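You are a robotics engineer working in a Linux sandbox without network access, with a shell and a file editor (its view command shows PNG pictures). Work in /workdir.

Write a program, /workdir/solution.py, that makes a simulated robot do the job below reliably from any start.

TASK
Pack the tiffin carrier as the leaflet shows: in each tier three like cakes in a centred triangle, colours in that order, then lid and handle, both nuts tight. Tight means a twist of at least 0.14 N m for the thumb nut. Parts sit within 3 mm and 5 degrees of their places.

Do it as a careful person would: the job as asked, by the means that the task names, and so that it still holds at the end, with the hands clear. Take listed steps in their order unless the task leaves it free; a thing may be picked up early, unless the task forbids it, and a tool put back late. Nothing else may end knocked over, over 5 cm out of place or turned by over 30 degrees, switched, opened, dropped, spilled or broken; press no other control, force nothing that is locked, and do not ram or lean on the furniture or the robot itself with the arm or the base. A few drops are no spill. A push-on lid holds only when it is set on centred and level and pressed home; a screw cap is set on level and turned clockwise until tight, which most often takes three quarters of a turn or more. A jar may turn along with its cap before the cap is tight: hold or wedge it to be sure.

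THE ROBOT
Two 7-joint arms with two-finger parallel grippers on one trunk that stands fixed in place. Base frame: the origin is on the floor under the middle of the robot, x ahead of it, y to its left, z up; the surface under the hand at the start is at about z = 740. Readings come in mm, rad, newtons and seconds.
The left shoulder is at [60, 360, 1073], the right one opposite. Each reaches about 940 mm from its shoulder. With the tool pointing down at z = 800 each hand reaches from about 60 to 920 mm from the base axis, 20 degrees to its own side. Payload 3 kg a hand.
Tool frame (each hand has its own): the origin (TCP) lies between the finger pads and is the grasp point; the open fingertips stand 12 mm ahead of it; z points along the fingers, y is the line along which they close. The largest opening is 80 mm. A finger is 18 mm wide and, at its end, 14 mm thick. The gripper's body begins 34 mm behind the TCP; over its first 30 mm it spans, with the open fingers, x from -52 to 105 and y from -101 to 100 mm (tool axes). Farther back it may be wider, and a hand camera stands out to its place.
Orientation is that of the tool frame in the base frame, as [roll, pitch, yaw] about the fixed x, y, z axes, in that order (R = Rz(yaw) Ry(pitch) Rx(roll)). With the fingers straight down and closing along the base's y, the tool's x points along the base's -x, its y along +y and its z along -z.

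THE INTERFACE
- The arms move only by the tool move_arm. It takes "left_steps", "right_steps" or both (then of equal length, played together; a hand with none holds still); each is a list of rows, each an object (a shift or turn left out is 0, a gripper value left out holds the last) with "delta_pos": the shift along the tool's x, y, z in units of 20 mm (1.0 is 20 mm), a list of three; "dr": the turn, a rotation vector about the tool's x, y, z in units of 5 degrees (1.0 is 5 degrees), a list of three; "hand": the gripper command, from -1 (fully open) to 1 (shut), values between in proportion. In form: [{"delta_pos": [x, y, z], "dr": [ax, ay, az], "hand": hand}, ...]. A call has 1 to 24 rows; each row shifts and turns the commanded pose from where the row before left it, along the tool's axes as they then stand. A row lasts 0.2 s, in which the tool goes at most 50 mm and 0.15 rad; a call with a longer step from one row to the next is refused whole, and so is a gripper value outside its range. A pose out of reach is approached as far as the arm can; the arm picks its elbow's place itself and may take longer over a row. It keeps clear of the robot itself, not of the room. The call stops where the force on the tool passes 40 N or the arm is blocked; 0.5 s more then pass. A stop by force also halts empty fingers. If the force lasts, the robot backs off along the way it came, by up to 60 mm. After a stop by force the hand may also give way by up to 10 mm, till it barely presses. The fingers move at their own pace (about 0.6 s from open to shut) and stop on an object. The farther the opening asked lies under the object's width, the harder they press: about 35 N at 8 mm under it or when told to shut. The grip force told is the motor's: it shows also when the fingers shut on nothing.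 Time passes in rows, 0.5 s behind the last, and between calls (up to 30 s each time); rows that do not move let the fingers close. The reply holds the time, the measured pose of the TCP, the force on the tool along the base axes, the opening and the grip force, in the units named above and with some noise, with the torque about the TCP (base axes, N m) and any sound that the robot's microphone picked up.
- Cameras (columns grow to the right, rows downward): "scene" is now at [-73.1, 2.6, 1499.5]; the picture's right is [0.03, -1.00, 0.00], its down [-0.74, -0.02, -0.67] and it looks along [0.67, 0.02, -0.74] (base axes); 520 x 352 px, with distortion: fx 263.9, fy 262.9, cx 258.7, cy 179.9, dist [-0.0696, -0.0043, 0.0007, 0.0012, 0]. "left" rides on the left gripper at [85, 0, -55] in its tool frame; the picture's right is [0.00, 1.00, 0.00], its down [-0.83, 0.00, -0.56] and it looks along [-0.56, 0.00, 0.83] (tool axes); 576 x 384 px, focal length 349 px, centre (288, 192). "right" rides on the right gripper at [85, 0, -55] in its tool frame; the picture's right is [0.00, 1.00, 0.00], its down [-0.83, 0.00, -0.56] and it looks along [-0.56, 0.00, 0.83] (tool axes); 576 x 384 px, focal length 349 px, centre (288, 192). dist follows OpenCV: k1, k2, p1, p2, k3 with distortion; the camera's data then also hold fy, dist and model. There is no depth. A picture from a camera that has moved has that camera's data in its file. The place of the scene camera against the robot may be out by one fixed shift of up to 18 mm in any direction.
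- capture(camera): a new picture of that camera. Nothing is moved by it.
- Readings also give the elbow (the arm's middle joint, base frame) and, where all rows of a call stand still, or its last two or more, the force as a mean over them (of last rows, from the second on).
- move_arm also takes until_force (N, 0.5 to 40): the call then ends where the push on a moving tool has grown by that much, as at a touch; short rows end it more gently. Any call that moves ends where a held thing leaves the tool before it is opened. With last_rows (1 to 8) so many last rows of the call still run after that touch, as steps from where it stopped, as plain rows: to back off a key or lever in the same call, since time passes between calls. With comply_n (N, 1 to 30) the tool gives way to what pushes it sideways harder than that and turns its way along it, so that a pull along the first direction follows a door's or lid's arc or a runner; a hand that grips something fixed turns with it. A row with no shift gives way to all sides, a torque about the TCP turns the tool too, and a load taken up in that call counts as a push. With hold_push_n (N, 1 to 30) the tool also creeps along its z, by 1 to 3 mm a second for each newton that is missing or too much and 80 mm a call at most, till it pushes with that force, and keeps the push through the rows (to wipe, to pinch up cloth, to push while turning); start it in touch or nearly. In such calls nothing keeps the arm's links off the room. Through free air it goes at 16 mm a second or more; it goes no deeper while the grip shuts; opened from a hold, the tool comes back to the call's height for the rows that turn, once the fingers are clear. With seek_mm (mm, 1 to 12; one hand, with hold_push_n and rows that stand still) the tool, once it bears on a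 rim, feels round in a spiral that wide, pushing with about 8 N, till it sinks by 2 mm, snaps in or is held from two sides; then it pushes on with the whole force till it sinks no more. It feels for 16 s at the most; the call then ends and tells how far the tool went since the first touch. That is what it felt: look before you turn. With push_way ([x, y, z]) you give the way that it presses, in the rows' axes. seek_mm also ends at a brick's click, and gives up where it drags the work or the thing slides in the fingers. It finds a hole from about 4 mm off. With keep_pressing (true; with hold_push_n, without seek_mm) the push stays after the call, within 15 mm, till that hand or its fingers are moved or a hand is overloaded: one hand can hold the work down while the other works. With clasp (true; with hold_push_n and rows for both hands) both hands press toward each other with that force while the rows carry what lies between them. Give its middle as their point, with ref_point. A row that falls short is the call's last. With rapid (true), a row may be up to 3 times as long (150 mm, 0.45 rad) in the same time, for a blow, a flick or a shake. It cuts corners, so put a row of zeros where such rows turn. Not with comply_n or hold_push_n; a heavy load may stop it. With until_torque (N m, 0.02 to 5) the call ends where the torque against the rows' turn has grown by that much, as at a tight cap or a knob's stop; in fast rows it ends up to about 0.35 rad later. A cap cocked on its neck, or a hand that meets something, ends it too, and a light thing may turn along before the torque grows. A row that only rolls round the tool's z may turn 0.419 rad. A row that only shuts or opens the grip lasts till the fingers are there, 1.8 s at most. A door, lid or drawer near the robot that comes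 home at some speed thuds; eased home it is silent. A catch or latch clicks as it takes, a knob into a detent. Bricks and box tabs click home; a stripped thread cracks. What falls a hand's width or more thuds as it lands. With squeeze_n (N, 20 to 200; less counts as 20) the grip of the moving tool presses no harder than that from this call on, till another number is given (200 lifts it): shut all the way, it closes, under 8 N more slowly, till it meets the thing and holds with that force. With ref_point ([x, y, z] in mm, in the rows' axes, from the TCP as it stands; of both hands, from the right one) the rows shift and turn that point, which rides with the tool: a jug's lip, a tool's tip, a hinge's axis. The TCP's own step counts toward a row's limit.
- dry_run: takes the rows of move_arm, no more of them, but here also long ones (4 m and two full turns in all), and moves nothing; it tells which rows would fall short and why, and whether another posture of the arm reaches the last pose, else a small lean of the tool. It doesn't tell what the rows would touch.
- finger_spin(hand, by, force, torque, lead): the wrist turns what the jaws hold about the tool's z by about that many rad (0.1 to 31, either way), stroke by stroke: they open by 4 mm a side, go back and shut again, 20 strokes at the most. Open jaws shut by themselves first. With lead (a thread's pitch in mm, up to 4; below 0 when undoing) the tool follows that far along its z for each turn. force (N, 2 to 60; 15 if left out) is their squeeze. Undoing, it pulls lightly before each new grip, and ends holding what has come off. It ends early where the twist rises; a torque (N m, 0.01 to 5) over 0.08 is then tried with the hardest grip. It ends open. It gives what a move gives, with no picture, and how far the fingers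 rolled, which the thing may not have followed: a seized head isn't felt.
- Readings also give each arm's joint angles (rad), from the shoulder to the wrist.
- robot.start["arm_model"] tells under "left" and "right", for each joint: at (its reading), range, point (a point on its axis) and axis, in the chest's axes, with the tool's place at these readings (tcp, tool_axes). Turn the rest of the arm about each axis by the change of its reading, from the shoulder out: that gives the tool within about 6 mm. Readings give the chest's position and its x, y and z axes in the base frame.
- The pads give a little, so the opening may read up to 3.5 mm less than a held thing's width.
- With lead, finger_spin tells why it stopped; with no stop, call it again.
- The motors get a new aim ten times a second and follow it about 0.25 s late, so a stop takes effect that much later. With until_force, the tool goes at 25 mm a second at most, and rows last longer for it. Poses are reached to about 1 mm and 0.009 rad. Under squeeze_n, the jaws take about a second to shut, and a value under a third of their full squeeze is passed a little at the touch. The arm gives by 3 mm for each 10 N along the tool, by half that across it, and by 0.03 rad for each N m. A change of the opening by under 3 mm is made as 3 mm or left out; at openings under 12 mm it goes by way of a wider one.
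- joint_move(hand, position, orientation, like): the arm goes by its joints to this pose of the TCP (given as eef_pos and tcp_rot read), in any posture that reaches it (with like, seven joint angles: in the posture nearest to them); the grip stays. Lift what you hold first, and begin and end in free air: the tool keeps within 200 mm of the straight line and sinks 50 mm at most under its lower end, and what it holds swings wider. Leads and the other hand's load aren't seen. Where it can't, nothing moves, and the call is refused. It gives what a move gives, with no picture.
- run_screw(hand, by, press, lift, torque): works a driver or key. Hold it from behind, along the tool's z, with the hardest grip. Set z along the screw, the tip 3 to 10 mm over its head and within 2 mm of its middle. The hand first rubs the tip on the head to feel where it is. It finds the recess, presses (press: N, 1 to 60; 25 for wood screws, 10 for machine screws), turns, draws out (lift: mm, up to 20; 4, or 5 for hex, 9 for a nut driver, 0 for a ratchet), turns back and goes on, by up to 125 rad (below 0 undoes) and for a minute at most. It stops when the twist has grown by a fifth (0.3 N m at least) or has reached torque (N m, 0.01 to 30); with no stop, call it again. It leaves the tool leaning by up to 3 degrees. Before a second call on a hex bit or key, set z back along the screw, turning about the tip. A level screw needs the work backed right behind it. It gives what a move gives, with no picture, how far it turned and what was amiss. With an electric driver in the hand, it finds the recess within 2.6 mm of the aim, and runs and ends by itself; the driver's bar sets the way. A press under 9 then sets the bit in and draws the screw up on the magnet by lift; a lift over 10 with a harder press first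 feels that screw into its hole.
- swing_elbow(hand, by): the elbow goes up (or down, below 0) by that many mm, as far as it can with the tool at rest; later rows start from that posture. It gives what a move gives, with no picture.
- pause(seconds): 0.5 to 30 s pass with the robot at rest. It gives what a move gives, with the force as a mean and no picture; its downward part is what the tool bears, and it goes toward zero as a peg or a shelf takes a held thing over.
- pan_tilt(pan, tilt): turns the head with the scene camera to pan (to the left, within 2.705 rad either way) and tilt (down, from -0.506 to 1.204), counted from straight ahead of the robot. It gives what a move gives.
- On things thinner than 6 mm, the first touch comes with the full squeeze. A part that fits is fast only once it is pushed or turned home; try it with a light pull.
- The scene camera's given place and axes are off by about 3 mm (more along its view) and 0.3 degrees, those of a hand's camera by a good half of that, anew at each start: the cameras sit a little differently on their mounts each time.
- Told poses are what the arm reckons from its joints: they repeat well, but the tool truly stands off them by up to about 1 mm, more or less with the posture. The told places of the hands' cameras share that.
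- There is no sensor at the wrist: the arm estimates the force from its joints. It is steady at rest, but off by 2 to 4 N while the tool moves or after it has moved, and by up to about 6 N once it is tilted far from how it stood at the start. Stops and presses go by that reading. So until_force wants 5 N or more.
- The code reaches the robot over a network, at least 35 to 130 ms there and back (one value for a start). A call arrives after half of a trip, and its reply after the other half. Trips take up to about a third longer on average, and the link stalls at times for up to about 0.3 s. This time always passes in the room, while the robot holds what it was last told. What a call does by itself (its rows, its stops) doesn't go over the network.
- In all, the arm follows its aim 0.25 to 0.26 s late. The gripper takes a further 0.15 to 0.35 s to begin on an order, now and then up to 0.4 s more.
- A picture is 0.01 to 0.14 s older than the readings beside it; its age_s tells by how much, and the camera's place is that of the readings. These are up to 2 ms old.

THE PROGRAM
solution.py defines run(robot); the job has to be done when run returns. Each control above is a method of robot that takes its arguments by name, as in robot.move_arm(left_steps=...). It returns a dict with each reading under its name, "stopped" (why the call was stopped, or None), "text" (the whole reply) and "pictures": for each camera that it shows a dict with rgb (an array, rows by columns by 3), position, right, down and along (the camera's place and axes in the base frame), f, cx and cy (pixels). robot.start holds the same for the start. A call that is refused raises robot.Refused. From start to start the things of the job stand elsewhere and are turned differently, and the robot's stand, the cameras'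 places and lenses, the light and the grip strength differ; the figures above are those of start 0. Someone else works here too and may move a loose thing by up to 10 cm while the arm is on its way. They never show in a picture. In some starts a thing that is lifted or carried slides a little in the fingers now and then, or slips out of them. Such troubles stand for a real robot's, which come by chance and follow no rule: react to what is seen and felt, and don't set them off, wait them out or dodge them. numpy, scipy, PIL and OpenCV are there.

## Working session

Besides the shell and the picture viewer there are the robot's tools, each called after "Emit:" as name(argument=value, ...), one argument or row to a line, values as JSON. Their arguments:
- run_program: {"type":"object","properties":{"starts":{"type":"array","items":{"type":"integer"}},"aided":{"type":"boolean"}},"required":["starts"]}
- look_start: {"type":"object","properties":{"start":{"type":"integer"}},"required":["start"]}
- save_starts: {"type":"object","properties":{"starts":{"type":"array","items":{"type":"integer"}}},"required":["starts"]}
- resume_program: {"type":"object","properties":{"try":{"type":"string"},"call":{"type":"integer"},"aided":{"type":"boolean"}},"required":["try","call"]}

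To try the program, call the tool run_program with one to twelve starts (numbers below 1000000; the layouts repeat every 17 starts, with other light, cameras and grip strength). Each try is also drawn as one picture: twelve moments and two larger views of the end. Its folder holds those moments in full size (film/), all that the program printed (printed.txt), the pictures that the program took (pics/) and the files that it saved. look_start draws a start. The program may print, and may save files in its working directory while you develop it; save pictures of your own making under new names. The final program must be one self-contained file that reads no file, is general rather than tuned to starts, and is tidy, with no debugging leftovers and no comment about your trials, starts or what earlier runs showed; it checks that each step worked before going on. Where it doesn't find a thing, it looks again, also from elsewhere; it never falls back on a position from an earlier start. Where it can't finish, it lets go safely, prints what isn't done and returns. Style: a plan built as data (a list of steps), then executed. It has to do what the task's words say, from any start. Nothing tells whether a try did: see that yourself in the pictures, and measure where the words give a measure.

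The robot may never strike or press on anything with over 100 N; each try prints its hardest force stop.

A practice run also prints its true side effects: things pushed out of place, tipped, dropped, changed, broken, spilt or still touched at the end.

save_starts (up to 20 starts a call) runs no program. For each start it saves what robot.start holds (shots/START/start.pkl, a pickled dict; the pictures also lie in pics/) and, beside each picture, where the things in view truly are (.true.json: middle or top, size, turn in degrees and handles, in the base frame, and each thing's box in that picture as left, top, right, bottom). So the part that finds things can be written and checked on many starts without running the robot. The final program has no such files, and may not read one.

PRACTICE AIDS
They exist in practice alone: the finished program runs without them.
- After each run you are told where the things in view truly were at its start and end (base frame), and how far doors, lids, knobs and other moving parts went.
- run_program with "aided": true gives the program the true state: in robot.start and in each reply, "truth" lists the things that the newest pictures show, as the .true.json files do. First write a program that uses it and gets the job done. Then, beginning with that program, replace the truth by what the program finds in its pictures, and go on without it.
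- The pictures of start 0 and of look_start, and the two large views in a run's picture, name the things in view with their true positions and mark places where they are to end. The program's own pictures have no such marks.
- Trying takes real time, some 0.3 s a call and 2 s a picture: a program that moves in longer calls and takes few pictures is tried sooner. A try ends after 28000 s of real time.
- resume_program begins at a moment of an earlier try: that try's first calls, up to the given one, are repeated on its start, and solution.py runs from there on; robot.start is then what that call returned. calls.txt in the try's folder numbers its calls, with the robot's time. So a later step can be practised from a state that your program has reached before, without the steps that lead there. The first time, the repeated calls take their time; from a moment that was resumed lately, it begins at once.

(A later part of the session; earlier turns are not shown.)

```bash
cd /workdir; cat dev/p5_room.py
```

```text
# ---------------------------------------------------------------- knowing the room

# How far a thing may be off in a fit: sideways, in height, in tilt and in yaw.
STANDING, CAKE_FREE = (5, 0.5, 0.1, 5), (5, 2, 0.1, 1)
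SURVEY = {'left': (450, 170), 'right': (-360, -80)}


def refine(thing, views, screens):
    """Fits a thing that is known to within a few mm; returns whether the views bear it out."""
    views = [view for view in views if view.shows(thing.skin[::20]).mean() > 0.3]
    views = sorted(views, key=lambda view: norm(view.eye - thing.place))[:3]
    if not views:
        return False
    search(thing, views[:1], screens, side=6)
    turned_any_way = thing.kind.period and len(thing.kind.yaws) == 1
    turns = range(0, thing.kind.period, 60) if turned_any_way else [0]
    trials = [Thing(thing.kind, thing.pose @ pose(yaw=turn)) for turn in turns]
    for trial in trials:
        if thing.kind.period:
            search(trial, views, screens, side=6 * (thing.kind in SMALL), yaw=32 if turned_any_way else 4)
            search(trial, views[:1], screens, side=2, yaw=4)
        fit({trial: STANDING}, views, screens, view_spread=1.0 if len(views) > 1 else 0.1)
    best = max(trials, key=lambda trial: trial.support)
    thing.pose, thing.support, thing.seen = best.pose, best.support, best.seen
    return thing.confirmed


def sighting(thing, view, screens, side=5.0):
    """A copy of the thing, fitted to one view."""
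    found = Thing(thing.kind, thing.pose)
    search(found, [view], screens, side=side, yaw=2 * bool(thing.kind.period))
    fit({found: STANDING}, [view], screens)
    return found


class Room:
    """The things on the table as last seen, and the moves and looks that keep clear of them."""

    def __init__(self, robot):
        readings = dict(robot.start)
        self.arms = [Arm(robot, side, readings) for side in ('left', 'right')]
        self.things, self.packed, self.table_top = [], [], None

    def one(self, kind):
        for thing in self.things:
            if thing.kind is kind:
                return thing
        raise Trouble(f'the {kind.name} has not been found')

    def loose(self, kind):
        return [thing for thing in self.things if thing.kind is kind and thing not in self.packed]

    def packed_of(self, kind):
        return [thing for thing in self.packed if thing.kind is kind]

    def others(self, *ignored):
        return [thing for thing in self.things if thing not in ignored]

    def cloud(self, *ignored):
        return np.vstack([thing.skin for thing in self.others(*ignored)] + [np.empty((0, 3))])

    def inside_table(self, place):
        """How far the place lies from the table's edge."""
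        return cv2.pointPolygonTest(self.table_top, (float(place[0]), float(place[1])), True)

    def off_tray(self, place):
        """How far the place lies outside the tray's edge."""
        trays = [thing for thing in self.things if thing.kind is TRAY]
        column = [box(*((-half, half) for half in TRAY.shape[0].half[:2]), (-1000, 1000))]
        return min((distance_to(column, carried(inverse(tray.pose), place)) for tray in trays), default=np.inf)

    def on_tray_edge(self, thing):
        """Whether a cake may stand askew, partly on the tray and partly on the table."""
        return thing.kind in CAKES and -4 < self.off_tray(thing.place) < 22 and thing.place[2] < TABLE + 12

    def ground(self, thing):
        """Sets the height of a cake or a loose part to that of what it stands on."""
        if thing in self.packed and thing.kind not in CAKES:
            return
        level = TABLE + TRAY_TOP * np.clip((22 - self.off_tray(thing.place)) / 26, 0, 1) * (thing.kind in SMALL)
        for tier in self.packed:
            if tier.kind in TIERS and thing.kind in CAKES and level_distance(tier.place, thing.place) < 60:
                level = tier.place[2] + TIER_FLOOR
        thing.pose[2, 3] = level

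    @staticmethod
    def clearance(arm, tool, gap, cloud, enough=25.0):
        """The least distance from the hand and forearm to the points, counted up to `enough`."""
        near = carried(inverse(tool), cloud)
        (x, y, z), beyond = np.abs(near.T) - enough, near[:, 2] - enough
        by_fingers = (x < 11) & (y < gap / 2 + 27) & (beyond < 12)
        by_body = (x < 110) & (y < 110) & (beyond < -34)
        near = near[(by_fingers | by_body) & (z < 260)]
        least = distance_to(hand_shape(gap), near).min(initial=enough) if len(near) else enough
        return min(least, arm.forearm_clearance(tool, cloud))

    def travel(self, arm, target):
        """Up, across and down to the target, no higher than it takes to clear everything."""
        cloud = self.cloud(arm.load)

        def free(tool):
            if arm.load:
                near = carried(inverse(tool @ arm.hold), cloud)
                near = near[norm(near) < arm.load.kind.radius + 60]
                if distance_to(arm.load.kind.shape, near).min(initial=np.inf) < 12:
                    return False
            return self.clearance(arm, tool, arm.gap, cloud) > 15

        lowest = min(arm.place[2], target[2, 3])
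        if level_distance(arm.place, place_of(target)) > 40:
            hanging = arm.place[2] - arm.load.skin[:, 2].min() if arm.load else 12
            lowest = max(lowest, TABLE + TIER_RIM + 10 + hanging)
        for height in np.arange(lowest, max(lowest, 1080) + 1, 15):
            start, end = (arm.within_reach(raised(tool, max(0, height - tool[2, 3]))) for tool in (arm.pose, target))
            if all(free(tool) for tool in [end, start, *arm.path(start, end, 25)]):
                break
        corners = [start, end, target]
        way = arm.path(start, end, 25)
        if min(arm.ease(tool) for tool in way) < min(3, arm.ease(start), arm.ease(end)):
            corners[1:1] = [arm.within_reach(tool, 25) for tool in way[len(way) // 4::len(way) // 4 + 1]]
        for corner in corners:
            if norm(twist_between(arm.pose, corner) * (1, 1, 1, 100, 100, 100)) > 2.5:
                arm.move(corner, stride=25 if arm.load else 40)

    def park(self, arm):
        rest = tool_pose((450, 520 * arm.sign, 1110))
        if norm(arm.place - place_of(rest)) > 20:
            self.travel(arm, rest)
        if arm.wound_up:
            arm.unwind()

    def make_way_for(self, arm):
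        self.park(next(other for other in self.arms if other is not arm))

    def nearest_arm(self, place):
        return min(self.arms, key=lambda arm: norm(place - arm.shoulder))

    def look_at(self, arm, target, distance, aside=0.0, lean=-10.0):
        """A view of the target from about that distance and direction, counted from the arm's own side."""
        if arm.wound_up:
            self.park(arm)
        cloud = self.cloud(arm.load)
        changes = itertools.product((0, 40, 80, 140), span(90, 15), span(40, 8))
        for farther, turn, tip in sorted(changes, key=lambda c: 0.4 * c[0] + 0.5 * abs(c[1]) + abs(c[2])):
            tool = viewing_pose(target, distance + farther, arm.bearing_to(target) + aside + turn, lean + tip)
            if abs(lean + tip) < 36 and arm.ease(tool) > 18 and tool[2, 3] > TABLE + 70:
                if self.clearance(arm, tool, 80, cloud) > 20:
                    self.make_way_for(arm)
                    self.travel(arm, tool)
                    if arm.gap < 70 and not arm.load:
                        arm.set_gap(80)
                    return arm.look()
        raise Trouble(f'the {arm.side} hand has no place to look from')

    def recognise(self, kind, chart, known, level=TABLE):
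        """Yields the things of a kind that the chart shows apart from the known ones."""
        def plausible(thing):
            behind = any(thing.place[0] > other.place[0] + 60 for other in known if other.kind is LEAFLET)
            taken = any(other.distance(thing.place + 8 * UP) < 4 for other in known if other.kind is not TRAY)
            return not behind and not taken and self.inside_table(thing.place) > -20

        if not kind.edges:
            yield from chart.find(kind)
            return
        for thing in itertools.islice(filter(plausible, chart.find(kind, level)), STOCK.get(kind, 1) + 3):
            if level == TABLE:
                self.ground(thing)
            height = thing.place[2]
            if refine(thing, chart.views, known):
                thing.pose[2, 3] = height
                yield thing

    def survey(self, shift=(0, 0, 0)):
        """Looks over the whole table and notes all the things that are not packed yet."""
        views = []
        for arm in self.arms:
            self.make_way_for(arm)
            arm.set_gap(80)
            outer, inner = SURVEY[arm.side]
            for x, y, lean in ((470, outer, -18), (700, outer, -8), (680, inner, -8), (470, inner, -18)):
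                self.travel(arm, tool_pose(vec(x, y, 1105) + shift, 0, lean))
                views.append(arm.look())
        self.read_survey(views)

    def read_survey(self, views):
        chart = Chart(views, (260, -800), (1200, 840))
        bare = cv2.erode(np.uint8(chart.layer('table', TABLE) > 0.5), np.ones((5, 5)))
        contour = max(cv2.findContours(bare, cv2.RETR_EXTERNAL, cv2.CHAIN_APPROX_SIMPLE)[0], key=cv2.contourArea)
        self.table_top = np.float32(chart.low + chart.CELL * cv2.convexHull(contour))
        self.things = list(self.packed)
        for kind in (*STOCK, *FALLEN.values()):
            for thing in itertools.islice(self.recognise(kind, chart, self.things), self.missing()[kind.name]):
                self.things.append(thing)

    def missing(self):
        """How many things of each name have not been found."""
        wanted = Counter({kind.name: count for kind, count in STOCK.items()})
        return wanted - Counter(thing.kind.name for thing in self.things)

    def locate(self, arm, thing):
        """Finds a loose thing anew, near where it was last seen; returns the view that shows it."""
        close = 190 + 1.2 * thing.kind.radius
        level = thing.place[2] if thing in self.packed else TABLE
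        for distance, aside, lean in ((close, 30, -26), (380, 0, -10), (380, -70, -10)):
            view = self.look_at(arm, thing.place + 10 * UP, distance, aside * arm.sign, lean)
            chart = Chart([view], thing.place - 230, thing.place + 230)
            found = list(self.recognise(thing.kind, chart, self.others(thing), level))
            if found:
                where = min(found, key=lambda other: norm(other.place - thing.place)).pose
                reversed_ends = abs(wrap(yaw_of(where) - yaw_of(thing.pose))) > 90
                thing.pose = where @ pose(yaw=thing.kind.period * reversed_ends)
                return view
        raise Trouble(f'the {thing.kind.name} is not where it was')

    def find_moved(self, view, *ignored):
        """Looks for the loose things that this view should show plainly and does not; returns them."""
        moved = [thing for thing in self.others(*self.packed, *ignored) if thing.kind.edges
                 and view.shows(thing.skin[::10], self.others(thing)).mean() > 0.85
                 and not sighting(thing, view, self.others(thing), side=7).confirmed]
        for thing in moved:
            LOG('moved?', self.arms[0], thing)  # DEV
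            self.locate(self.nearest_arm(thing.place), thing)
        return moved
```

```bash
cd /workdir; cat dev/p6_hands.py | head -290
```

```text
# ---------------------------------------------------------------- taking and setting down

class Grip(namedtuple('Grip', 'opened shut held released fine rough play')):
    """How a kind of thing is gripped.

    The openings: to come down with, to ask for, the least and most to expect, and to let go with.
    The grasps, as tool poses in the thing's own frame: fine ones to pack it, rough ones only to fetch it.
    The play: how far the thing may slide and turn in the fingers, along and about the tool's axes.
    """

    @property
    def grasps(self):
        return self.fine + self.rough


Stance = namedtuple('Stance', 'cost tool')
Transfer = namedtuple('Transfer', 'cost arm tool gap goal')
Clearing = namedtuple('Clearing', 'cost aim blockers')
FAR_LEANS = (14, 24, -14, -24, -35, -46)
EASY_REACH, ROD_REACH, OVER_RODS, NUT_GRIP, CAKE_DROP = 740.0, 770.0, ROD_TOP + 18, 15.5, 2.0
AS_IT_LIES, NEARLY_UPRIGHT, NEARLY_ON_RIM = pose(), pose(3.4 * UP, roll=-18), pose(1.2 * UP, roll=-14)


def from_above(height, leans, heading=0.0):
    return [tool_pose((height + min(2.5, 0.1 * abs(lean))) * UP - 0.1 * lean * toward(heading), heading, lean)
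            for lean in leans]


def by_the_wall(radius, height, angles, leans):
    return [tool_pose(radius * toward(side * angle) + (height + 0.1 * abs(lean)) * UP, side * (angle + 90), lean)
            for angle in angles for side in (-1, 1) for lean in leans]


def cake_grip(height):
    off_centre = [shifted(tool, (x, 0, 0)) for x in (-3, 3) for tool in from_above(height, [0])]
    fine, rough = from_above(height, (0, 7, -7)) + off_centre, from_above(height - 1.5, FAR_LEANS)
    return Grip(52, 35.4, (29, 37), 41, fine, rough, (3.5, 0, 0, 0, 0, 0))


GRIPS = {
    FRAME: Grip(24, 0, (1.2, 7), 24, by_the_wall(63, 21.4, (45, 70, 90, 110, 135), [0]),
                by_the_wall(63, 21, (45, 70, 90, 110, 135), (14, -14)), None),
    **dict.fromkeys(TIERS, Grip(26, 0, (1.2, 7), 16, by_the_wall(62.5, 37, [63], [0]),
                                by_the_wall(62.5, 37, (45, 81, 99, 135), (0, 14, -14)), (6, 1, 8, 0, 12, 5))),
    LID: Grip(56, 0, (29, 38), 52, from_above(28.5, [0]), from_above(28.5, FAR_LEANS), (6, 0.5, 8, 0, 12, 0)),
    HANDLE: Grip(80, 0, (69, 77), 80, from_above(27, (0, 14, -14), 90), from_above(27, FAR_LEANS, 90),
                 (6, 0.5, 14, 0, 15, 0)),
    FALLEN_HANDLE: Grip(80, 0, (69, 77), 80, [tool_pose((0, 27, 17.5), 90, -46), tool_pose((0, 27, 17.5), -90, 24)],
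                        [tool_pose((0, 27, 16), heading, lean) for heading in (-90, 90) for lean in (0, 14, -14, -30)],
                        None),
    NUT: Grip(44, 0, (21, 29), 33, from_above(NUT_GRIP, [0]), from_above(NUT_GRIP, FAR_LEANS), (6, 0.5, 6, 0, 12, 0)),
    UPTURNED_NUT: Grip(44, 0, (21, 29), 33, [tool_pose((-1.5, 0, 17.3), 0, 27)], from_above(NUT_GRIP, FAR_LEANS), None),
    FALLEN_NUT: Grip(44, 0, (21, 29), 40, [tool_pose((0, 5.4, 18.4), 90, -46), tool_pose((0, 3, 20), -90, 24)],
                     [tool_pose(18 * UP, heading, lean) for heading in (-90, 90) for lean in (0, 14, -14, -30)], None),
    ANG_KU: cake_grip(19), PANDAN: cake_grip(22), APAM: cake_grip(22),
}


def cheapest(choices):
    return min(choices, key=lambda choice: choice.cost, default=None)


class Hands(Room):
    """Chooses arms and grasps, takes things and stands them on the table."""

    def __init__(self, robot):
        super().__init__(robot)
        self.chance, self.restlessness = np.random.default_rng(1), 0.0
        self.site, self.refusals = Thing(CARRIER, pose()), Counter()

    def whim(self):
        """A small random cost after a setback, so that the same choice is not made over and over."""
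        return self.chance.uniform(0, self.restlessness)

    @staticmethod
    def reachable(arm, kind, where, grasp):
        """Yields the tool poses for a grasp, over the turns that leave a thing at `where` looking the same."""
        headroom = carried(where @ grasp, HAND_CORNERS)[:, 2].min() - TABLE
        awkward = tilt_of(grasp) / 4 + 2 * max(0, 14 - headroom) + 2 * norm(grasp[:2, 3]) * (kind in CAKES)
        height = where[2, 3] - TABLE
        rise = max(60, OVER_RODS - height) if height > TRAY_TOP + 1 else 60
        for turn in range(0, 360, kind.period or 10) if headroom > 4 else ():
            tool = where @ pose(yaw=turn) @ grasp
            ease = min(arm.ease(tool), arm.ease(raised(tool, rise)))
            if ease > 1:
                stretch = max(0, 30 - ease) / 2 + 3 * max(0, 6 - ease)
                crossing = max(0, -arm.sign * tool[1, 3]) / 50
                yield Stance(awkward + stretch + abs(arm.wrist_turn(tool)) / 30 + crossing, tool)

    def approaches(self, thing):
        """All the arms and tool poses that could grip the thing if nothing stood around it."""
        return [(arm, stance.tool) for grasp in GRIPS[thing.kind].grasps for arm in self.arms
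                for stance in self.reachable(arm, thing.kind, thing.pose, grasp)]

    def movable(self, *ignored):
        return [thing for thing in self.others(*self.packed, *ignored)
                if thing.kind in GRIPS and thing.kind is not FRAME]

    def stance(self, arm, kind, where, grasp, gap, cloud):
        """The best tool pose for a grasp that keeps clear of the points, or None."""
        choices = [Stance(cost + self.whim(), tool) for cost, tool in self.reachable(arm, kind, where, grasp)]
        cloud = np.vstack([cloud, carried(where, kind.skin[kind.skin[:, 2] > TIER_RIM + 10])])
        cloud = cloud[(level_distance(cloud, place_of(where)) < 300) | (cloud[:, 2] > TABLE + 30)]
        clear = []
        for cost, tool in sorted(choices, key=lambda choice: choice.cost):
            if not clear or cost < cheapest(clear).cost:
                room = self.clearance(arm, tool, gap, cloud, enough=12)
                if room > 1.0:
                    clear.append(Stance(cost + 2 * (12 - room), tool))
        return cheapest(clear)

    def picks(self, thing, where, grasps, *gone):
        """Yields the ways to grip a thing that stands at `where`, with the fingers less wide if need be."""
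        grip, cloud = GRIPS[thing.kind], self.cloud(thing, *gone)
        for arm, grasp in itertools.product(self.arms, grasps):
            for penalty, gap in ((0, grip.opened), (30, grip.released)):
                pick = self.stance(arm, thing.kind, where, grasp, gap, cloud)
                if pick:
                    yield Transfer(pick.cost + penalty, arm, pick.tool, gap, None)
                    break

    def transfer(self, thing, where, goals, grasps, avoid=()):
        """The best way from `where` to the first of the goals that the thing can be taken to, or None."""
        picks = sorted(self.picks(thing, where, grasps), key=lambda pick: pick.cost)
        picks = [pick for arm in self.arms for pick in [pick for pick in picks if pick.arm is arm][:8]]
        cloud = np.vstack([self.cloud(thing), *avoid])
        for goal in goals if picks else ():
            ways = []
            for pick in picks:
                grasp = inverse(where) @ pick.tool
                put = self.stance(pick.arm, thing.kind, goal, grasp, GRIPS[thing.kind].released, cloud)
                if put:
                    ways.append(pick._replace(cost=pick.cost + put.cost, goal=put.tool @ inverse(grasp)))
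            if ways:
                return cheapest(ways)
        return None

    def free_spots(self, thing, arms):
        """Yields poses on the bare table within reach of these arms, roomy and near ones first."""
        grid = np.array([(x, y, TABLE) for x in range(360, 860, 20) for y in range(-700, 701, 20)])
        reach = np.max([level_distance(grid, arm.shoulder) for arm in arms], 0)
        taken = cKDTree(np.vstack([self.cloud(thing), self.site.skin])[:, :2])
        inside = np.array([self.inside_table(spot) for spot in grid]) - min(thing.kind.radius, 65)
        strain = np.maximum(0, 220 - level_distance(grid, self.site.place)) + np.maximum(0, reach - EASY_REACH + 40)
        foot, spots = np.unique((thing.kind.skin * (1, 1, 0) / 12).round() * 12, axis=0), []
        for turn in range(0, thing.kind.period or 1, 45):
            yaw = yaw_of(thing.pose) + turn
            covered = grid[:, None] + carried(pose(yaw=yaw), foot)
            room = np.minimum(taken.query(covered[..., :2], distance_upper_bound=70)[0].min(1), inside)
            cost = level_distance(grid, thing.place) + 3 * strain - 6 * np.minimum(room, 70)
            spots += [(cost[k], grid[k], yaw) for k in np.flatnonzero((room > 16) & (reach < EASY_REACH + 60))]
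        tried = []
        for _, place, yaw in sorted(spots, key=lambda spot: spot[0]):
            if all(norm(place - other) > 35 or yaw != turned for other, turned in tried):
                tried.append((place, yaw))
                yield pose(place, yaw)

    def hover(self, way, thing, earlier_view):
        """Measures the thing once more from just above it; returns whether it is still there."""
        arm, screens = way.arm, self.others(thing)
        self.make_way_for(arm)
        self.travel(arm, raised(way.tool, 50))
        arm.set_gap(way.gap)
        view = arm.look()
        found = sighting(thing, view, screens)
        LOG('under', arm, thing, found)  # DEV
        if not found.confirmed:
            return False
        if thing.kind in CAKES and level_distance(found.place, thing.place) < 5:
            fit({found: CAKE_FREE}, [view, earlier_view], screens, view_spread=0.15)
        elif norm(found.place - thing.place) < 3:
            fit({found: STANDING}, [view, earlier_view], screens, view_spread=0.3)
        thing.pose = found.pose
        self.ground(thing)
        return True

    def take(self, thing, plan):
        """Finds the thing and grips it by the way that plan() gives; returns that way, or None if there is none."""
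        way = plan()
        for looked_before in range(5):
            arm, known = way.arm if way else self.nearest_arm(thing.place), thing.place
            view = self.locate(arm, thing)
            if self.find_moved(view, thing) or not looked_before or norm(thing.place - known) > 6:
                way = plan()
            else:
                way = way._replace(tool=shifted(way.tool, thing.place - known))
            if not way:
                return None
            grasp = inverse(thing.pose) @ way.tool
            if way.arm is arm and self.hover(way, thing, view):
                self.close_on(arm, thing, thing.pose @ grasp)
                LOG('taken', arm, thing, way.cost)  # DEV
                return way
        raise Trouble(f'the {thing.kind.name} is not under the hand')

    def close_on(self, arm, thing, tool):
        # The frame's rim is so low that the inner finger has to creep down as far as the floor of the dish.
        short = 3 if thing.kind is FRAME else 0
        arm.settle(raised(tool, 28), within=1.0)
        if arm.press(raised(tool, short), 8):
            raise Trouble(f'the fingers met something above the {thing.kind.name}')
        arm.settle(raised(tool, short), within=0.8)
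        if short:
            arm.press(raised(tool, -0.1 * tilt_of(tool)), 6, stride=1.0)
        (arm.pinch if thing.kind in CAKES else arm.set_gap)(GRIPS[thing.kind].shut)
        arm.take_up(thing)
        if thing.kind in CAKES:
            arm.hold[1, 3] = 0
        self.check_grip(arm)

    @staticmethod
    def has_load(arm):
        """Whether the load is still in the hand; a cake may press so faintly that only a picture tells."""
        least, most = GRIPS[arm.load.kind].held
        if not least < arm.gap < most:
            return False
        return arm.holding or arm.load.kind in CAKES and sighting(arm.load, arm.look(), (), side=3).confirmed

    def check_grip(self, arm):
        if not self.has_load(arm):
            raise Trouble(f'the {arm.load.kind.name} is not in the hand')

    def lift(self, arm):
        arm.move(raised(arm.pose, 25), stride=10)
        self.check_grip(arm)

    def lower(self, arm, goal):
        """Lowers the load until it rests at the goal; a cake is too soft to be pressed down, and stops just short."""
        tool = goal @ inverse(arm.hold)
        if arm.load.kind in CAKES:
            arm.settle(raised(tool, CAKE_DROP + 6))
            arm.settle(raised(tool, CAKE_DROP))
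        elif not arm.press(raised(tool, 8), 10, stride=5):
            arm.settle(raised(tool, 8))
            arm.press(raised(tool, -8), 6, stride=1.5)

    @staticmethod
    def let_go(arm):
        released, arm.load = GRIPS[arm.load.kind].released, None
        arm.set_gap(released)
        arm.move(raised(arm.pose, 45), stride=12)

    def clear_way(self, thing, lanes):
        """If other loose things keep the hands from the thing, sets the fewest of them aside.

        `lanes` holds, for each thing that waits its turn, a measure of how well points keep out of the way to it.
        """
        near = self.movable(thing, *lanes)
        fixed, best = self.cloud(thing, *near), Clearing(np.inf, None, [])
        for arm, tool in self.approaches(thing):
            lane = functools.partial(self.clearance, arm, tool, GRIPS[thing.kind].opened)
            if best.cost and lane(fixed) > 3:
                blockers = [other for other in near if lane(other.skin) < 4]
                cost = sum(other.kind.radius + 100 * self.refusals[other.kind] + 10 * self.whim() for other in blockers)
                best = cheapest([best, Clearing(cost and cost + 5 * max(0, 12 - arm.ease(tool)), lane, blockers)])
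        for other in sorted(best.blockers, key=lambda other: other.place[0]):
            if best.aim(other.skin) < 4:
                self.set_aside(other, {**lanes, thing: best.aim})

    def set_aside(self, thing, lanes, suits=None, attitude=AS_IT_LIES):
        """Stands the thing on a free spot that suits the purpose, where the carrier will not hem it in."""
        def suitable(spot):
            clear = all(lane(carried(spot, thing.kind.skin)) > 12 for lane in lanes.values())
            return clear and (not suits or all(suits(shifted(spot, slack)) for slack in circle(6, 0, 3)))

        def spots():
            pickers = {pick.arm for pick in self.picks(thing, thing.pose, grasps)}
            for arms in [[arm] for arm in self.arms if arm in pickers] + [self.arms]:
                yield from itertools.islice(filter(suitable, self.free_spots(thing, arms)), 40)

        def plan():
            return self.transfer(thing, thing.pose, (spot @ attitude for spot in spots()), grasps, [self.site.skin])

        self.clear_way(thing, lanes)
        grasps = GRIPS[thing.kind].grasps if attitude is AS_IT_LIES else GRIPS[thing.kind].fine
        way = plan()
        if way:
            self.find_moved(self.look_at(way.arm, place_of(way.goal), 380))
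        way = self.take(thing, plan)
        if not way:
            self.refusals[thing.kind] += 1
            raise Trouble(f'there is no way to fetch the {thing.kind.name}')
        self.lift(way.arm)
        self.stand(way.arm, way.goal)

    def stand_up(self, fallen, kind):
        """Tips a thing that lies on its side so far back that it drops onto its foot when let go."""
        def tippable(where):
```

```bash
cd /workdir; cat dev/p6_hands.py | tail -n +291
```

```text
            return any(self.picks(fallen, where, GRIPS[fallen.kind].fine))

        if not tippable(fallen.pose):
            self.set_aside(fallen, {}, suits=tippable)
        self.set_aside(fallen, {}, attitude=NEARLY_UPRIGHT @ inverse(LYING[kind]))
        standing = Thing(kind, levelled(fallen.pose @ LYING[kind]))
        self.things = [*self.others(fallen), standing]
        self.ground(standing)
        self.locate(self.nearest_arm(standing.place), standing)

    def examine(self, nut):
        """Tells from close by whether a nut stands upright, upside down or on its rim."""
        view = self.look_at(self.nearest_arm(nut.place), nut.place + 10 * UP, 170, lean=0)
        guesses = [Thing(kind, nut.pose) for kind in NUT_ANY_WAY_UP]
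        borne_out = [guess for guess in guesses if refine(guess, [view], self.others(nut))]
        LOG('examined', self.arms[0], *guesses)  # DEV
        best = max(borne_out, key=lambda guess: guess.support, default=nut)
        nut.kind, nut.pose = best.kind, best.pose
        self.ground(nut)

    def turn_onto_rim(self, nut):
        """Tips a nut that lies upside down so far over that it drops onto its rim when let go."""
        def way_from(where):
            return cheapest(self.picks(nut, where, GRIPS[nut.kind].fine))

        if not way_from(nut.pose):
            self.set_aside(nut, {}, suits=way_from)
        way = self.take(nut, lambda: way_from(nut.pose))
        if not way:
            raise Trouble('the thumb nut cannot be turned over')
        upturned = pose(nut.place + NUT_TOP * UP, heading_of(way.tool) + 90, roll=180)
        nut.kind, nut.pose = FALLEN_NUT, upturned @ inverse(ON_ITS_RIM)
        way.arm.take_up(nut)
        self.lift(way.arm)
        self.stand_anywhere(way.arm, NEARLY_ON_RIM)

    def stand(self, arm, goal):
        self.travel(arm, raised(goal @ inverse(arm.hold), 25))
        self.check_grip(arm)
        self.lower(arm, goal)
        self.let_go(arm)

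    def stand_anywhere(self, arm, attitude=AS_IT_LIES):
        """Stands the load on the best free spot that the hand can get down to, if there is one."""
        load, cloud = arm.load, self.cloud(arm.load)
        for spot in self.free_spots(load, [arm]):
            put = self.stance(arm, load.kind, spot @ attitude, inverse(arm.hold), GRIPS[load.kind].released, cloud)
            if put:
                self.stand(arm, put.tool @ arm.hold)
                return

    def free_hand(self, arm):
        """Stands whatever the hand still carries on the table, and takes the hand out of the way."""
        if arm.load and arm.load.place[2] > TABLE + TRAY_TOP + 2 and (arm.holding or self.has_load(arm)):
            arm.move(raised(arm.pose, 15), stride=5)
            self.stand_anywhere(arm)
        if arm.holding or arm.load:
            arm.set_gap(arm.gap + 9)
        arm.load = None
        self.park(arm)

    def withdraw(self):
        for arm in sorted(self.arms, key=lambda arm: arm.place[2]):
            self.free_hand(arm)

    def calibrate(self, arm, thing):
        """Finds how the camera truly sits on the hand, by viewing a thing from several sides."""
        screens, middle = self.others(thing), thing.place + thing.kind.height / 3 * UP
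        views = [self.look_at(arm, middle, 270, aside * arm.sign, lean)
                 for aside, lean in ((80, -12), (0, 15), (0, -25), (-90, -12), (-175, -12))]
        # A camera that is off along its line of sight shows the thing as if it stood higher or lower.
        guesses = [Thing(thing.kind, raised(thing.pose, rise)) for rise in (0, -6, 6)]
        sightings = [max((sighting(guess, view, screens, side=10) for guess in guesses), key=lambda found: found.seen)
                     for view in views]
        correction = fit({thing: STANDING}, views, screens, view_spread=0.3, mount_spread=2,
                         drifts=[thing.place - found.place for found in sightings])
        if not thing.confirmed or thing.seen < 0.85 * sum(found.seen for found in sightings):
            raise Trouble(f'the views of the {thing.kind.name} do not agree')
        arm.mount = arm.mount + correction
        LOG('mount', arm, arm.mount * [1, 1, 1, 57.3, 57.3, 57.3], thing)  # DEV


# ---------------------------------------------------------------- making room for the carrier

RODS = FRAME.skin[FRAME.skin[:, 2] > DISH_RIM + 1]
FRAME_OUTLINE = np.vstack([circle(65, 0, 36), *(circle(14, 0, 8, (x, 0)) for x in HOLES)])


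def effort(start, end):
    """How far the frame's rim travels from one pose to another."""
    return norm(twist_between(start, end) * (1, 1, 0, 0, 0, 90))


def slide_poses(start, end):
    twist = twist_between(start, end)
    return [nudged(start, share * twist) for share in np.linspace(0, 1, int(effort(start, end) / 20) + 2)]


def track_of(start, end):
    """Points on the table that the frame passes over."""
    return np.vstack([carried(where, FRAME_OUTLINE) for where in slide_poses(start, end)])[:, :2]


def goals_around(start):
    return [shifted(start, (x, y, 0)) @ pose(yaw=turn)
            for x in range(-300, 61, 20) for y in range(-360, 361, 20) for turn in (0, -45, 45, -90, 90)]


class Site(Hands):
    """Slides the frame, which is too heavy to be carried by its rim, to where the hands can work on it."""

    def within_grasp(self, thing):
        """A search for a lane by which a hand gets at the thing past given points, other loose things apart."""
        gap, fixed = GRIPS[thing.kind].opened, self.cloud(self.one(FRAME), *self.packed, *self.movable())
        lanes = [functools.partial(self.clearance, arm, tool, gap) for arm, tool in self.approaches(thing)]

        def lane_past(points):
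            found = next((lane for lane in lanes if lane(points) > 8 and lane(fixed) > 3), None)
            lanes.sort(key=lambda lane: lane is not found)
            return found
        return lane_past

    def strain_at(self, site):
        """How much the arms would have to stretch for a carrier at this site."""
        centre, *rods = carried(site, [(x, 0, 0) for x in (0, *HOLES)])
        near, far = sorted(level_distance(centre, arm.shoulder) for arm in self.arms)
        rod = max(min(level_distance(rod, arm.shoulder) for arm in self.arms) for rod in rods)
        return 8 * max(0, far - EASY_REACH) + 15 * max(0, rod - ROD_REACH, near - EASY_REACH)

    def slide_grip(self, goal, gone=(), margin=1.0):
        """The best grip that slides the frame all the way to the goal, once some things are gone; or None."""
        frame = self.one(FRAME)
        cloud, poses = self.cloud(frame, *self.packed, *gone), slide_poses(frame.pose, goal)

        def leads_there(pick):
            arm, tools = pick.arm, [where @ inverse(frame.pose) @ pick.tool for where in poses]
            wrist_flips = np.abs(np.diff([arm.wrist_turn(tool) for tool in tools])).max() > 90
            if wrist_flips or min(map(arm.ease, tools)) < 2 * margin:
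                return False
            return all(self.clearance(arm, tool, pick.gap, np.vstack([cloud, carried(where, RODS)])) > margin
                       for tool, where in zip(tools, poses))

        part = next(iter(self.packed_of(HANDLE)), frame)
        picks = self.picks(part, part.pose, GRIPS[part.kind].grasps, *gone)
        return next(filter(leads_there, sorted(picks, key=lambda pick: pick.cost + tilt_of(pick.tool))), None)

    def plan_slide(self, lanes_past, strain, drawback):
        """The best goal for the frame, with the things on its track.

        strain(goal) and drawback(goal, those things) add to the cost of the slide itself.
        """
        frame, best = self.one(FRAME), Clearing(np.inf, self.one(FRAME).pose, [])
        feet = {thing: cKDTree(thing.skin[:, :2]) for thing in self.others(frame, *self.packed)}
        yielding = {thing for thing, lane_past in lanes_past.items() if lane_past(frame.skin)}
        standing = track_of(frame.pose, frame.pose)
        margins = {thing: min(foot.query(standing)[0].min() - 1, 30 if thing in yielding else 14)
                   for thing, foot in feet.items()}
        goals = goals_around(frame.pose)
        efforts = np.array([effort(frame.pose, goal) for goal in goals])
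        costs = efforts / 2 + 60 * (efforts > 1) + [strain(goal) + 10 * self.whim() for goal in goals]
        for cost, goal in sorted(zip(costs, goals), key=lambda choice: choice[0]):
            if cost >= best.cost:
                break
            track = track_of(frame.pose, goal)
            blockers = [thing for thing, foot in feet.items()
                        if foot.query(track, distance_upper_bound=30)[0].min() < margins[thing]]
            cost += sum(100 + 300 * self.refusals[thing.kind] for thing in blockers)
            if cost < best.cost and set(blockers) <= yielding and self.inside_table(place_of(goal)) > 100:
                cost += drawback(goal, blockers)
                if cost < best.cost and (effort(frame.pose, goal) < 1 or self.slide_grip(goal, blockers, margin=3.5)):
                    best = Clearing(cost, goal, blockers)
        return best

    def plan_detour(self, lanes_past):
        """A slide to where neither the tray nor the leaflet stands between the frame and a good site."""
        frame = self.one(FRAME)
        fixtures = cKDTree(self.cloud(frame, *self.movable())[:, :2])

        def passable(start, end):
            return fixtures.query(track_of(start, end), distance_upper_bound=30)[0].min() > 20

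        sites = sorted(goals_around(frame.pose), key=lambda site: self.strain_at(site) + effort(frame.pose, site) / 2)
        site = next((site for site in sites if passable(site, site)), frame.pose)
        return self.plan_slide(lanes_past, lambda _: 0, lambda goal, _: 0 if passable(goal, site) else np.inf)

    def slide_frame(self, slide, lanes):
        frame, start = self.one(FRAME), self.one(FRAME).pose
        if effort(start, slide.aim) < 1:
            return
        track = cKDTree(track_of(start, slide.aim))

        def off_track(points):
            return track.query(points[:, :2])[0].min() - 30

        for thing in sorted(slide.blockers, key=lambda thing: thing.place[0]):
            if off_track(thing.skin) < 0:
                self.set_aside(thing, {**lanes, frame: off_track})
        way = self.take(frame, lambda: self.slide_grip(slide.aim) if effort(start, frame.pose) < 10 else None)
        if not way or min(off_track(thing.skin) for thing in self.others(frame)) < -28:
            raise Trouble('the frame cannot be slid as planned')
        for where in slide_poses(frame.pose, slide.aim):
            way.arm.move(where @ inverse(way.arm.hold), stride=8)
        self.let_go(way.arm)
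        self.locate(way.arm, frame)

    def make_room(self):
        """Chooses the carrier's site and slides the frame there, having fetched what the carrier would hem in."""
        frame = self.one(FRAME)

        def hemmed_in(site, gone):
            carrier = carried(site, CARRIER.skin)
            return [thing for thing, lane_past in lanes_past.items()
                    if thing not in gone and not lane_past(carrier) and lane_past(carrier[:0])]

        def burden(site, gone):
            return sum(100 if lanes_past[thing](frame.skin) else 400 for thing in hemmed_in(site, gone))

        for rounds_left in range(9, -1, -1):
            lanes_past = {thing: self.within_grasp(thing) for thing in self.movable()}
            slide = self.plan_slide(lanes_past, self.strain_at, burden)
            if rounds_left and self.strain_at(slide.aim) > 250:
                detour = self.plan_detour(lanes_past)
                if effort(frame.pose, detour.aim) > 1:
                    self.slide_frame(detour, {})
                    continue
            self.site = Thing(CARRIER, slide.aim)
            trapped = hemmed_in(slide.aim, slide.blockers)
            thing = min(trapped, key=lambda thing: not lanes_past[thing](frame.skin), default=None)
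            if not thing or not rounds_left:
                break
            lane_past = lanes_past[thing]
            siding = self.plan_slide(lanes_past, lambda _: 0,
                                     lambda goal, _: 0 if lane_past(carried(goal, FRAME.skin)) else np.inf)
            self.slide_frame(siding, {thing: lane_past(carried(siding.aim, FRAME.skin))})
            self.set_aside(thing, {})
        self.slide_frame(slide, {})
```

```bash
cd /workdir; cat runs/090_start326/printed.txt | cut -c1-200 | head -20; echo; cat runs/090_start326/notes.txt | cut -c1-200 | head -40; echo ----; cat tmp/lg.sh; grep -n "TROUBLE" runs/090_start328/notes.txt | cut -c1-200; grep -n -B6 -A3 "TROUBLE" runs/090_start328/notes.txt | cut -c1-420 | tail -24
```

```text
second thumb nut: there is no way to fetch the thumb nut
The carrier is packed.

[12] 56s l mount gap 80.0 grip 0.1 Fz 0.1 [-1.03 -0.53  0.33 -0.19 -0.09  0.03]
        green tier [809.21 325.86 739.86] yaw 4.3  tilt 0.1 sup 0.98/1991
[17] 85s r mount gap 80.0 grip 0.0 Fz 0.4 [-1.18  0.67  0.1  -0.15 -0.11  0.06]
        pink tier [ 851.27 -153.93  740.15] yaw -7.1  tilt 0.1 sup 0.98/1955
[19] 127s l under gap 23.9 grip 0.1 Fz 1.7 frame [759.86  91.88 740.  ] yaw 91.9 in hand [-0.31 63.26 71.  ] tilt 0.0 sup 0.93/1276
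        frame [760.14  91.47 740.39] yaw 92.0 in hand [-0.61 63.66 70.61] tilt 0.1 sup 0.94/179
[19] 134s l taken gap 4.2 grip 31.7 Fz 1.4 frame [759.97  91.64 740.  ] yaw 92.1 in hand [ 0.45 62.7  21.5 ] tilt 0.1 sup 0.93/1276
        1.69
[23] 164s l under gap 80.0 grip 0.1 Fz 1.4 handle [614.69  95.6  740.  ] yaw 91.7 in hand [ 0.73  1.   77.2 ] tilt 0.0 sup 0.96/935
        handle [614.87  95.12 739.46] yaw 91.6 in hand [ 0.56  0.52 77.74] tilt 0.0 sup 0.99/235
[23] 171s l taken gap 73.9 grip 30.6 Fz 2.6 handle [614.82  95.33 740.  ] yaw 91.6 in hand [-0.37  0.32 27.6 ] tilt 0.0 sup 0.96/935
        5.07
[26] 202s r under gap 26.2 grip 0.0 Fz 3.2 pink tier [ 851.34 -153.87  740.  ] yaw -7.1 in hand [ -1.39 -62.97  87.29] tilt 0.0 sup 0.98/1955
        pink tier [ 851.34 -153.91  739.99] yaw -7.0 in hand [ -1.37 -62.94  87.3 ] tilt 0.1 sup 0.97/224
[26] 209s r taken gap 2.5 grip 30.7 Fz 2.7 pink tier [ 851.4  -153.93  740.  ] yaw -7.1 in hand [ -0.49 -62.38  37.1 ] tilt 0.1 sup 0.98/1955
        3.02
[29] 248s l under gap 52.1 grip 0.0 Fz 0.4 green cake [870.94  21.91 740.  ] yaw 0.0 in hand [-49.58  -0.74  53.9 ] tilt 0.0 sup 0.96/319
        green cake [871.54  21.95 740.12] yaw 0.0 in hand [-49.09  -0.68  54.24] tilt 0.0 sup 0.96/115
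[29] 260s l taken gap 35.3 grip 0.7 Fz 0.8 green cake [871.46  21.9  740.  ] yaw -0.0 in hand [-13.49  -0.02  19.87] tilt 0.0 sup 0.96/319
        88.09
[32] 306s l under gap 52.1 grip 0.1 Fz 1.5 yellow cake [545.41  70.96 740.  ] yaw 0.0 in hand [ 0.19 -0.23 72.1 ] tilt 0.0 sup 1.00/124
        yellow cake [545.7   70.92 740.  ] yaw -0.0 in hand [ 0.1   0.05 72.11] tilt 0.0 sup 1.00/72
[32] 325s l taken gap 34.4 grip 1.0 Fz 2.5 yellow cake [545.58  70.95 740.  ] yaw 0.0 in hand [-0.28 -0.37 22.4 ] tilt 0.0 sup 1.00/124
        0.28
[35] 353s l under gap 23.5 grip 0.0 Fz 1.2 frame [798.04 151.08 740.  ] yaw 136.1 in hand [-0.35 63.38 71.1 ] tilt 0.1 sup 0.93/1276
        frame [798.26 150.99 740.08] yaw 136.0 in hand [-0.52 63.54 71.02] tilt 0.0 sup 0.89/172
[35] 361s l taken gap 4.2 grip 30.7 Fz 0.5 frame [798.13 151.01 740.  ] yaw 136.0 in hand [ 0.21 62.46 21.8 ] tilt 0.0 sup 0.93/1276
        0.01
[41] 410s l mount gap 80.0 grip 0.0 Fz -0.8 [-1.33 -0.52 -0.42 -0.23  0.05  0.1 ]
        frame [616.15 111.8  740.17] yaw 141.3  tilt 0.2 sup 0.93/2378
[46] 465s r mount gap 80.0 grip 0.2 Fz 0.8 [-1.31  0.56 -0.11 -0.14 -0.08  0.14]
        frame [619.17 112.15 740.17] yaw 141.4  tilt 0.2 sup 0.98/2332
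[46] 465s l fill gap 80.0 grip 0.0 Fz 1.2 green tier
        []
        0
[48] 488s l carrier gap 80.0 grip 0.0 Fz 2.3 frame [616.5  111.83 740.31] yaw -38.7  tilt 0.1 sup 0.98/1069
[50] 500s l under gap 25.4 grip 0.1 Fz 0.4 green tier [808.99 325.53 740.  ] yaw 4.2 in hand [-0.79 62.14 87.84] tilt 0.1 sup 0.98/1991
        green tier [809.14 325.82 740.14] yaw 4.2 in hand [-0.82 62.47 87.7 ] tilt 0.2 sup 0.98/264
[50] 506s l taken gap 2.5 grip 31.1 Fz 1.4 green tier [808.94 325.68 740.  ] yaw 4.2 in hand [-0.17 61.88 37.2 ] tilt 0.3 sup 0.98/1991
        5.58
----
# lg.sh RUN pattern before after
n=$(grep -n "$2" /workdir/runs/$1/log.txt | head -1 | cut -d: -f1); sed -n "$((n-$3)),$((n+$4))p" /workdir/runs/$1/log.txt | sed 's/<[a-z]* joints allow[^>]*>//; s/<stops so far[^>]*>//; s/  */ /g' | cut -c1-230
426:TROUBLE 1497.0 the carrier is not where it was
420-        thumb nut [772.32  -6.04 740.13] yaw 0.0 in hand [-34.72  -0.07  57.79] tilt 0.0 sup 1.00/76
421-[147] 1469s l taken gap 25.4 grip 31.7 Fz 1.9 thumb nut [772.31  -6.11 740.  ] yaw 0.0 in hand [-8.16 -0.29 16.99] tilt 0.0 sup 1.00/198
422-        56.18
423-[149] 1497s l carrier gap 79.6 grip 0.0 Fz 2.6 frame [632.68 106.98 740.  ] yaw -2.7  tilt 0.0 sup 0.37/32
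424-        lid [635.57 107.16 874.56] yaw -1.7  tilt 0.1 sup 0.07/21
425-        handle [634.89 106.58 903.43] yaw -1.7  tilt 0.2 sup 0.21/105
426:TROUBLE 1497.0 the carrier is not where it was
427-[161] 1544s l carrier gap 79.6 grip 0.1 Fz 2.2 frame [656.64 105.56 740.01] yaw 5.5  tilt 0.0 sup 0.68/69
428-        lid [656.34 106.65 874.36] yaw 5.9  tilt 0.1 sup 0.97/275
429-        handle [658.13 105.53 903.5 ] yaw 5.3  tilt 0.3 sup 0.94/440
```

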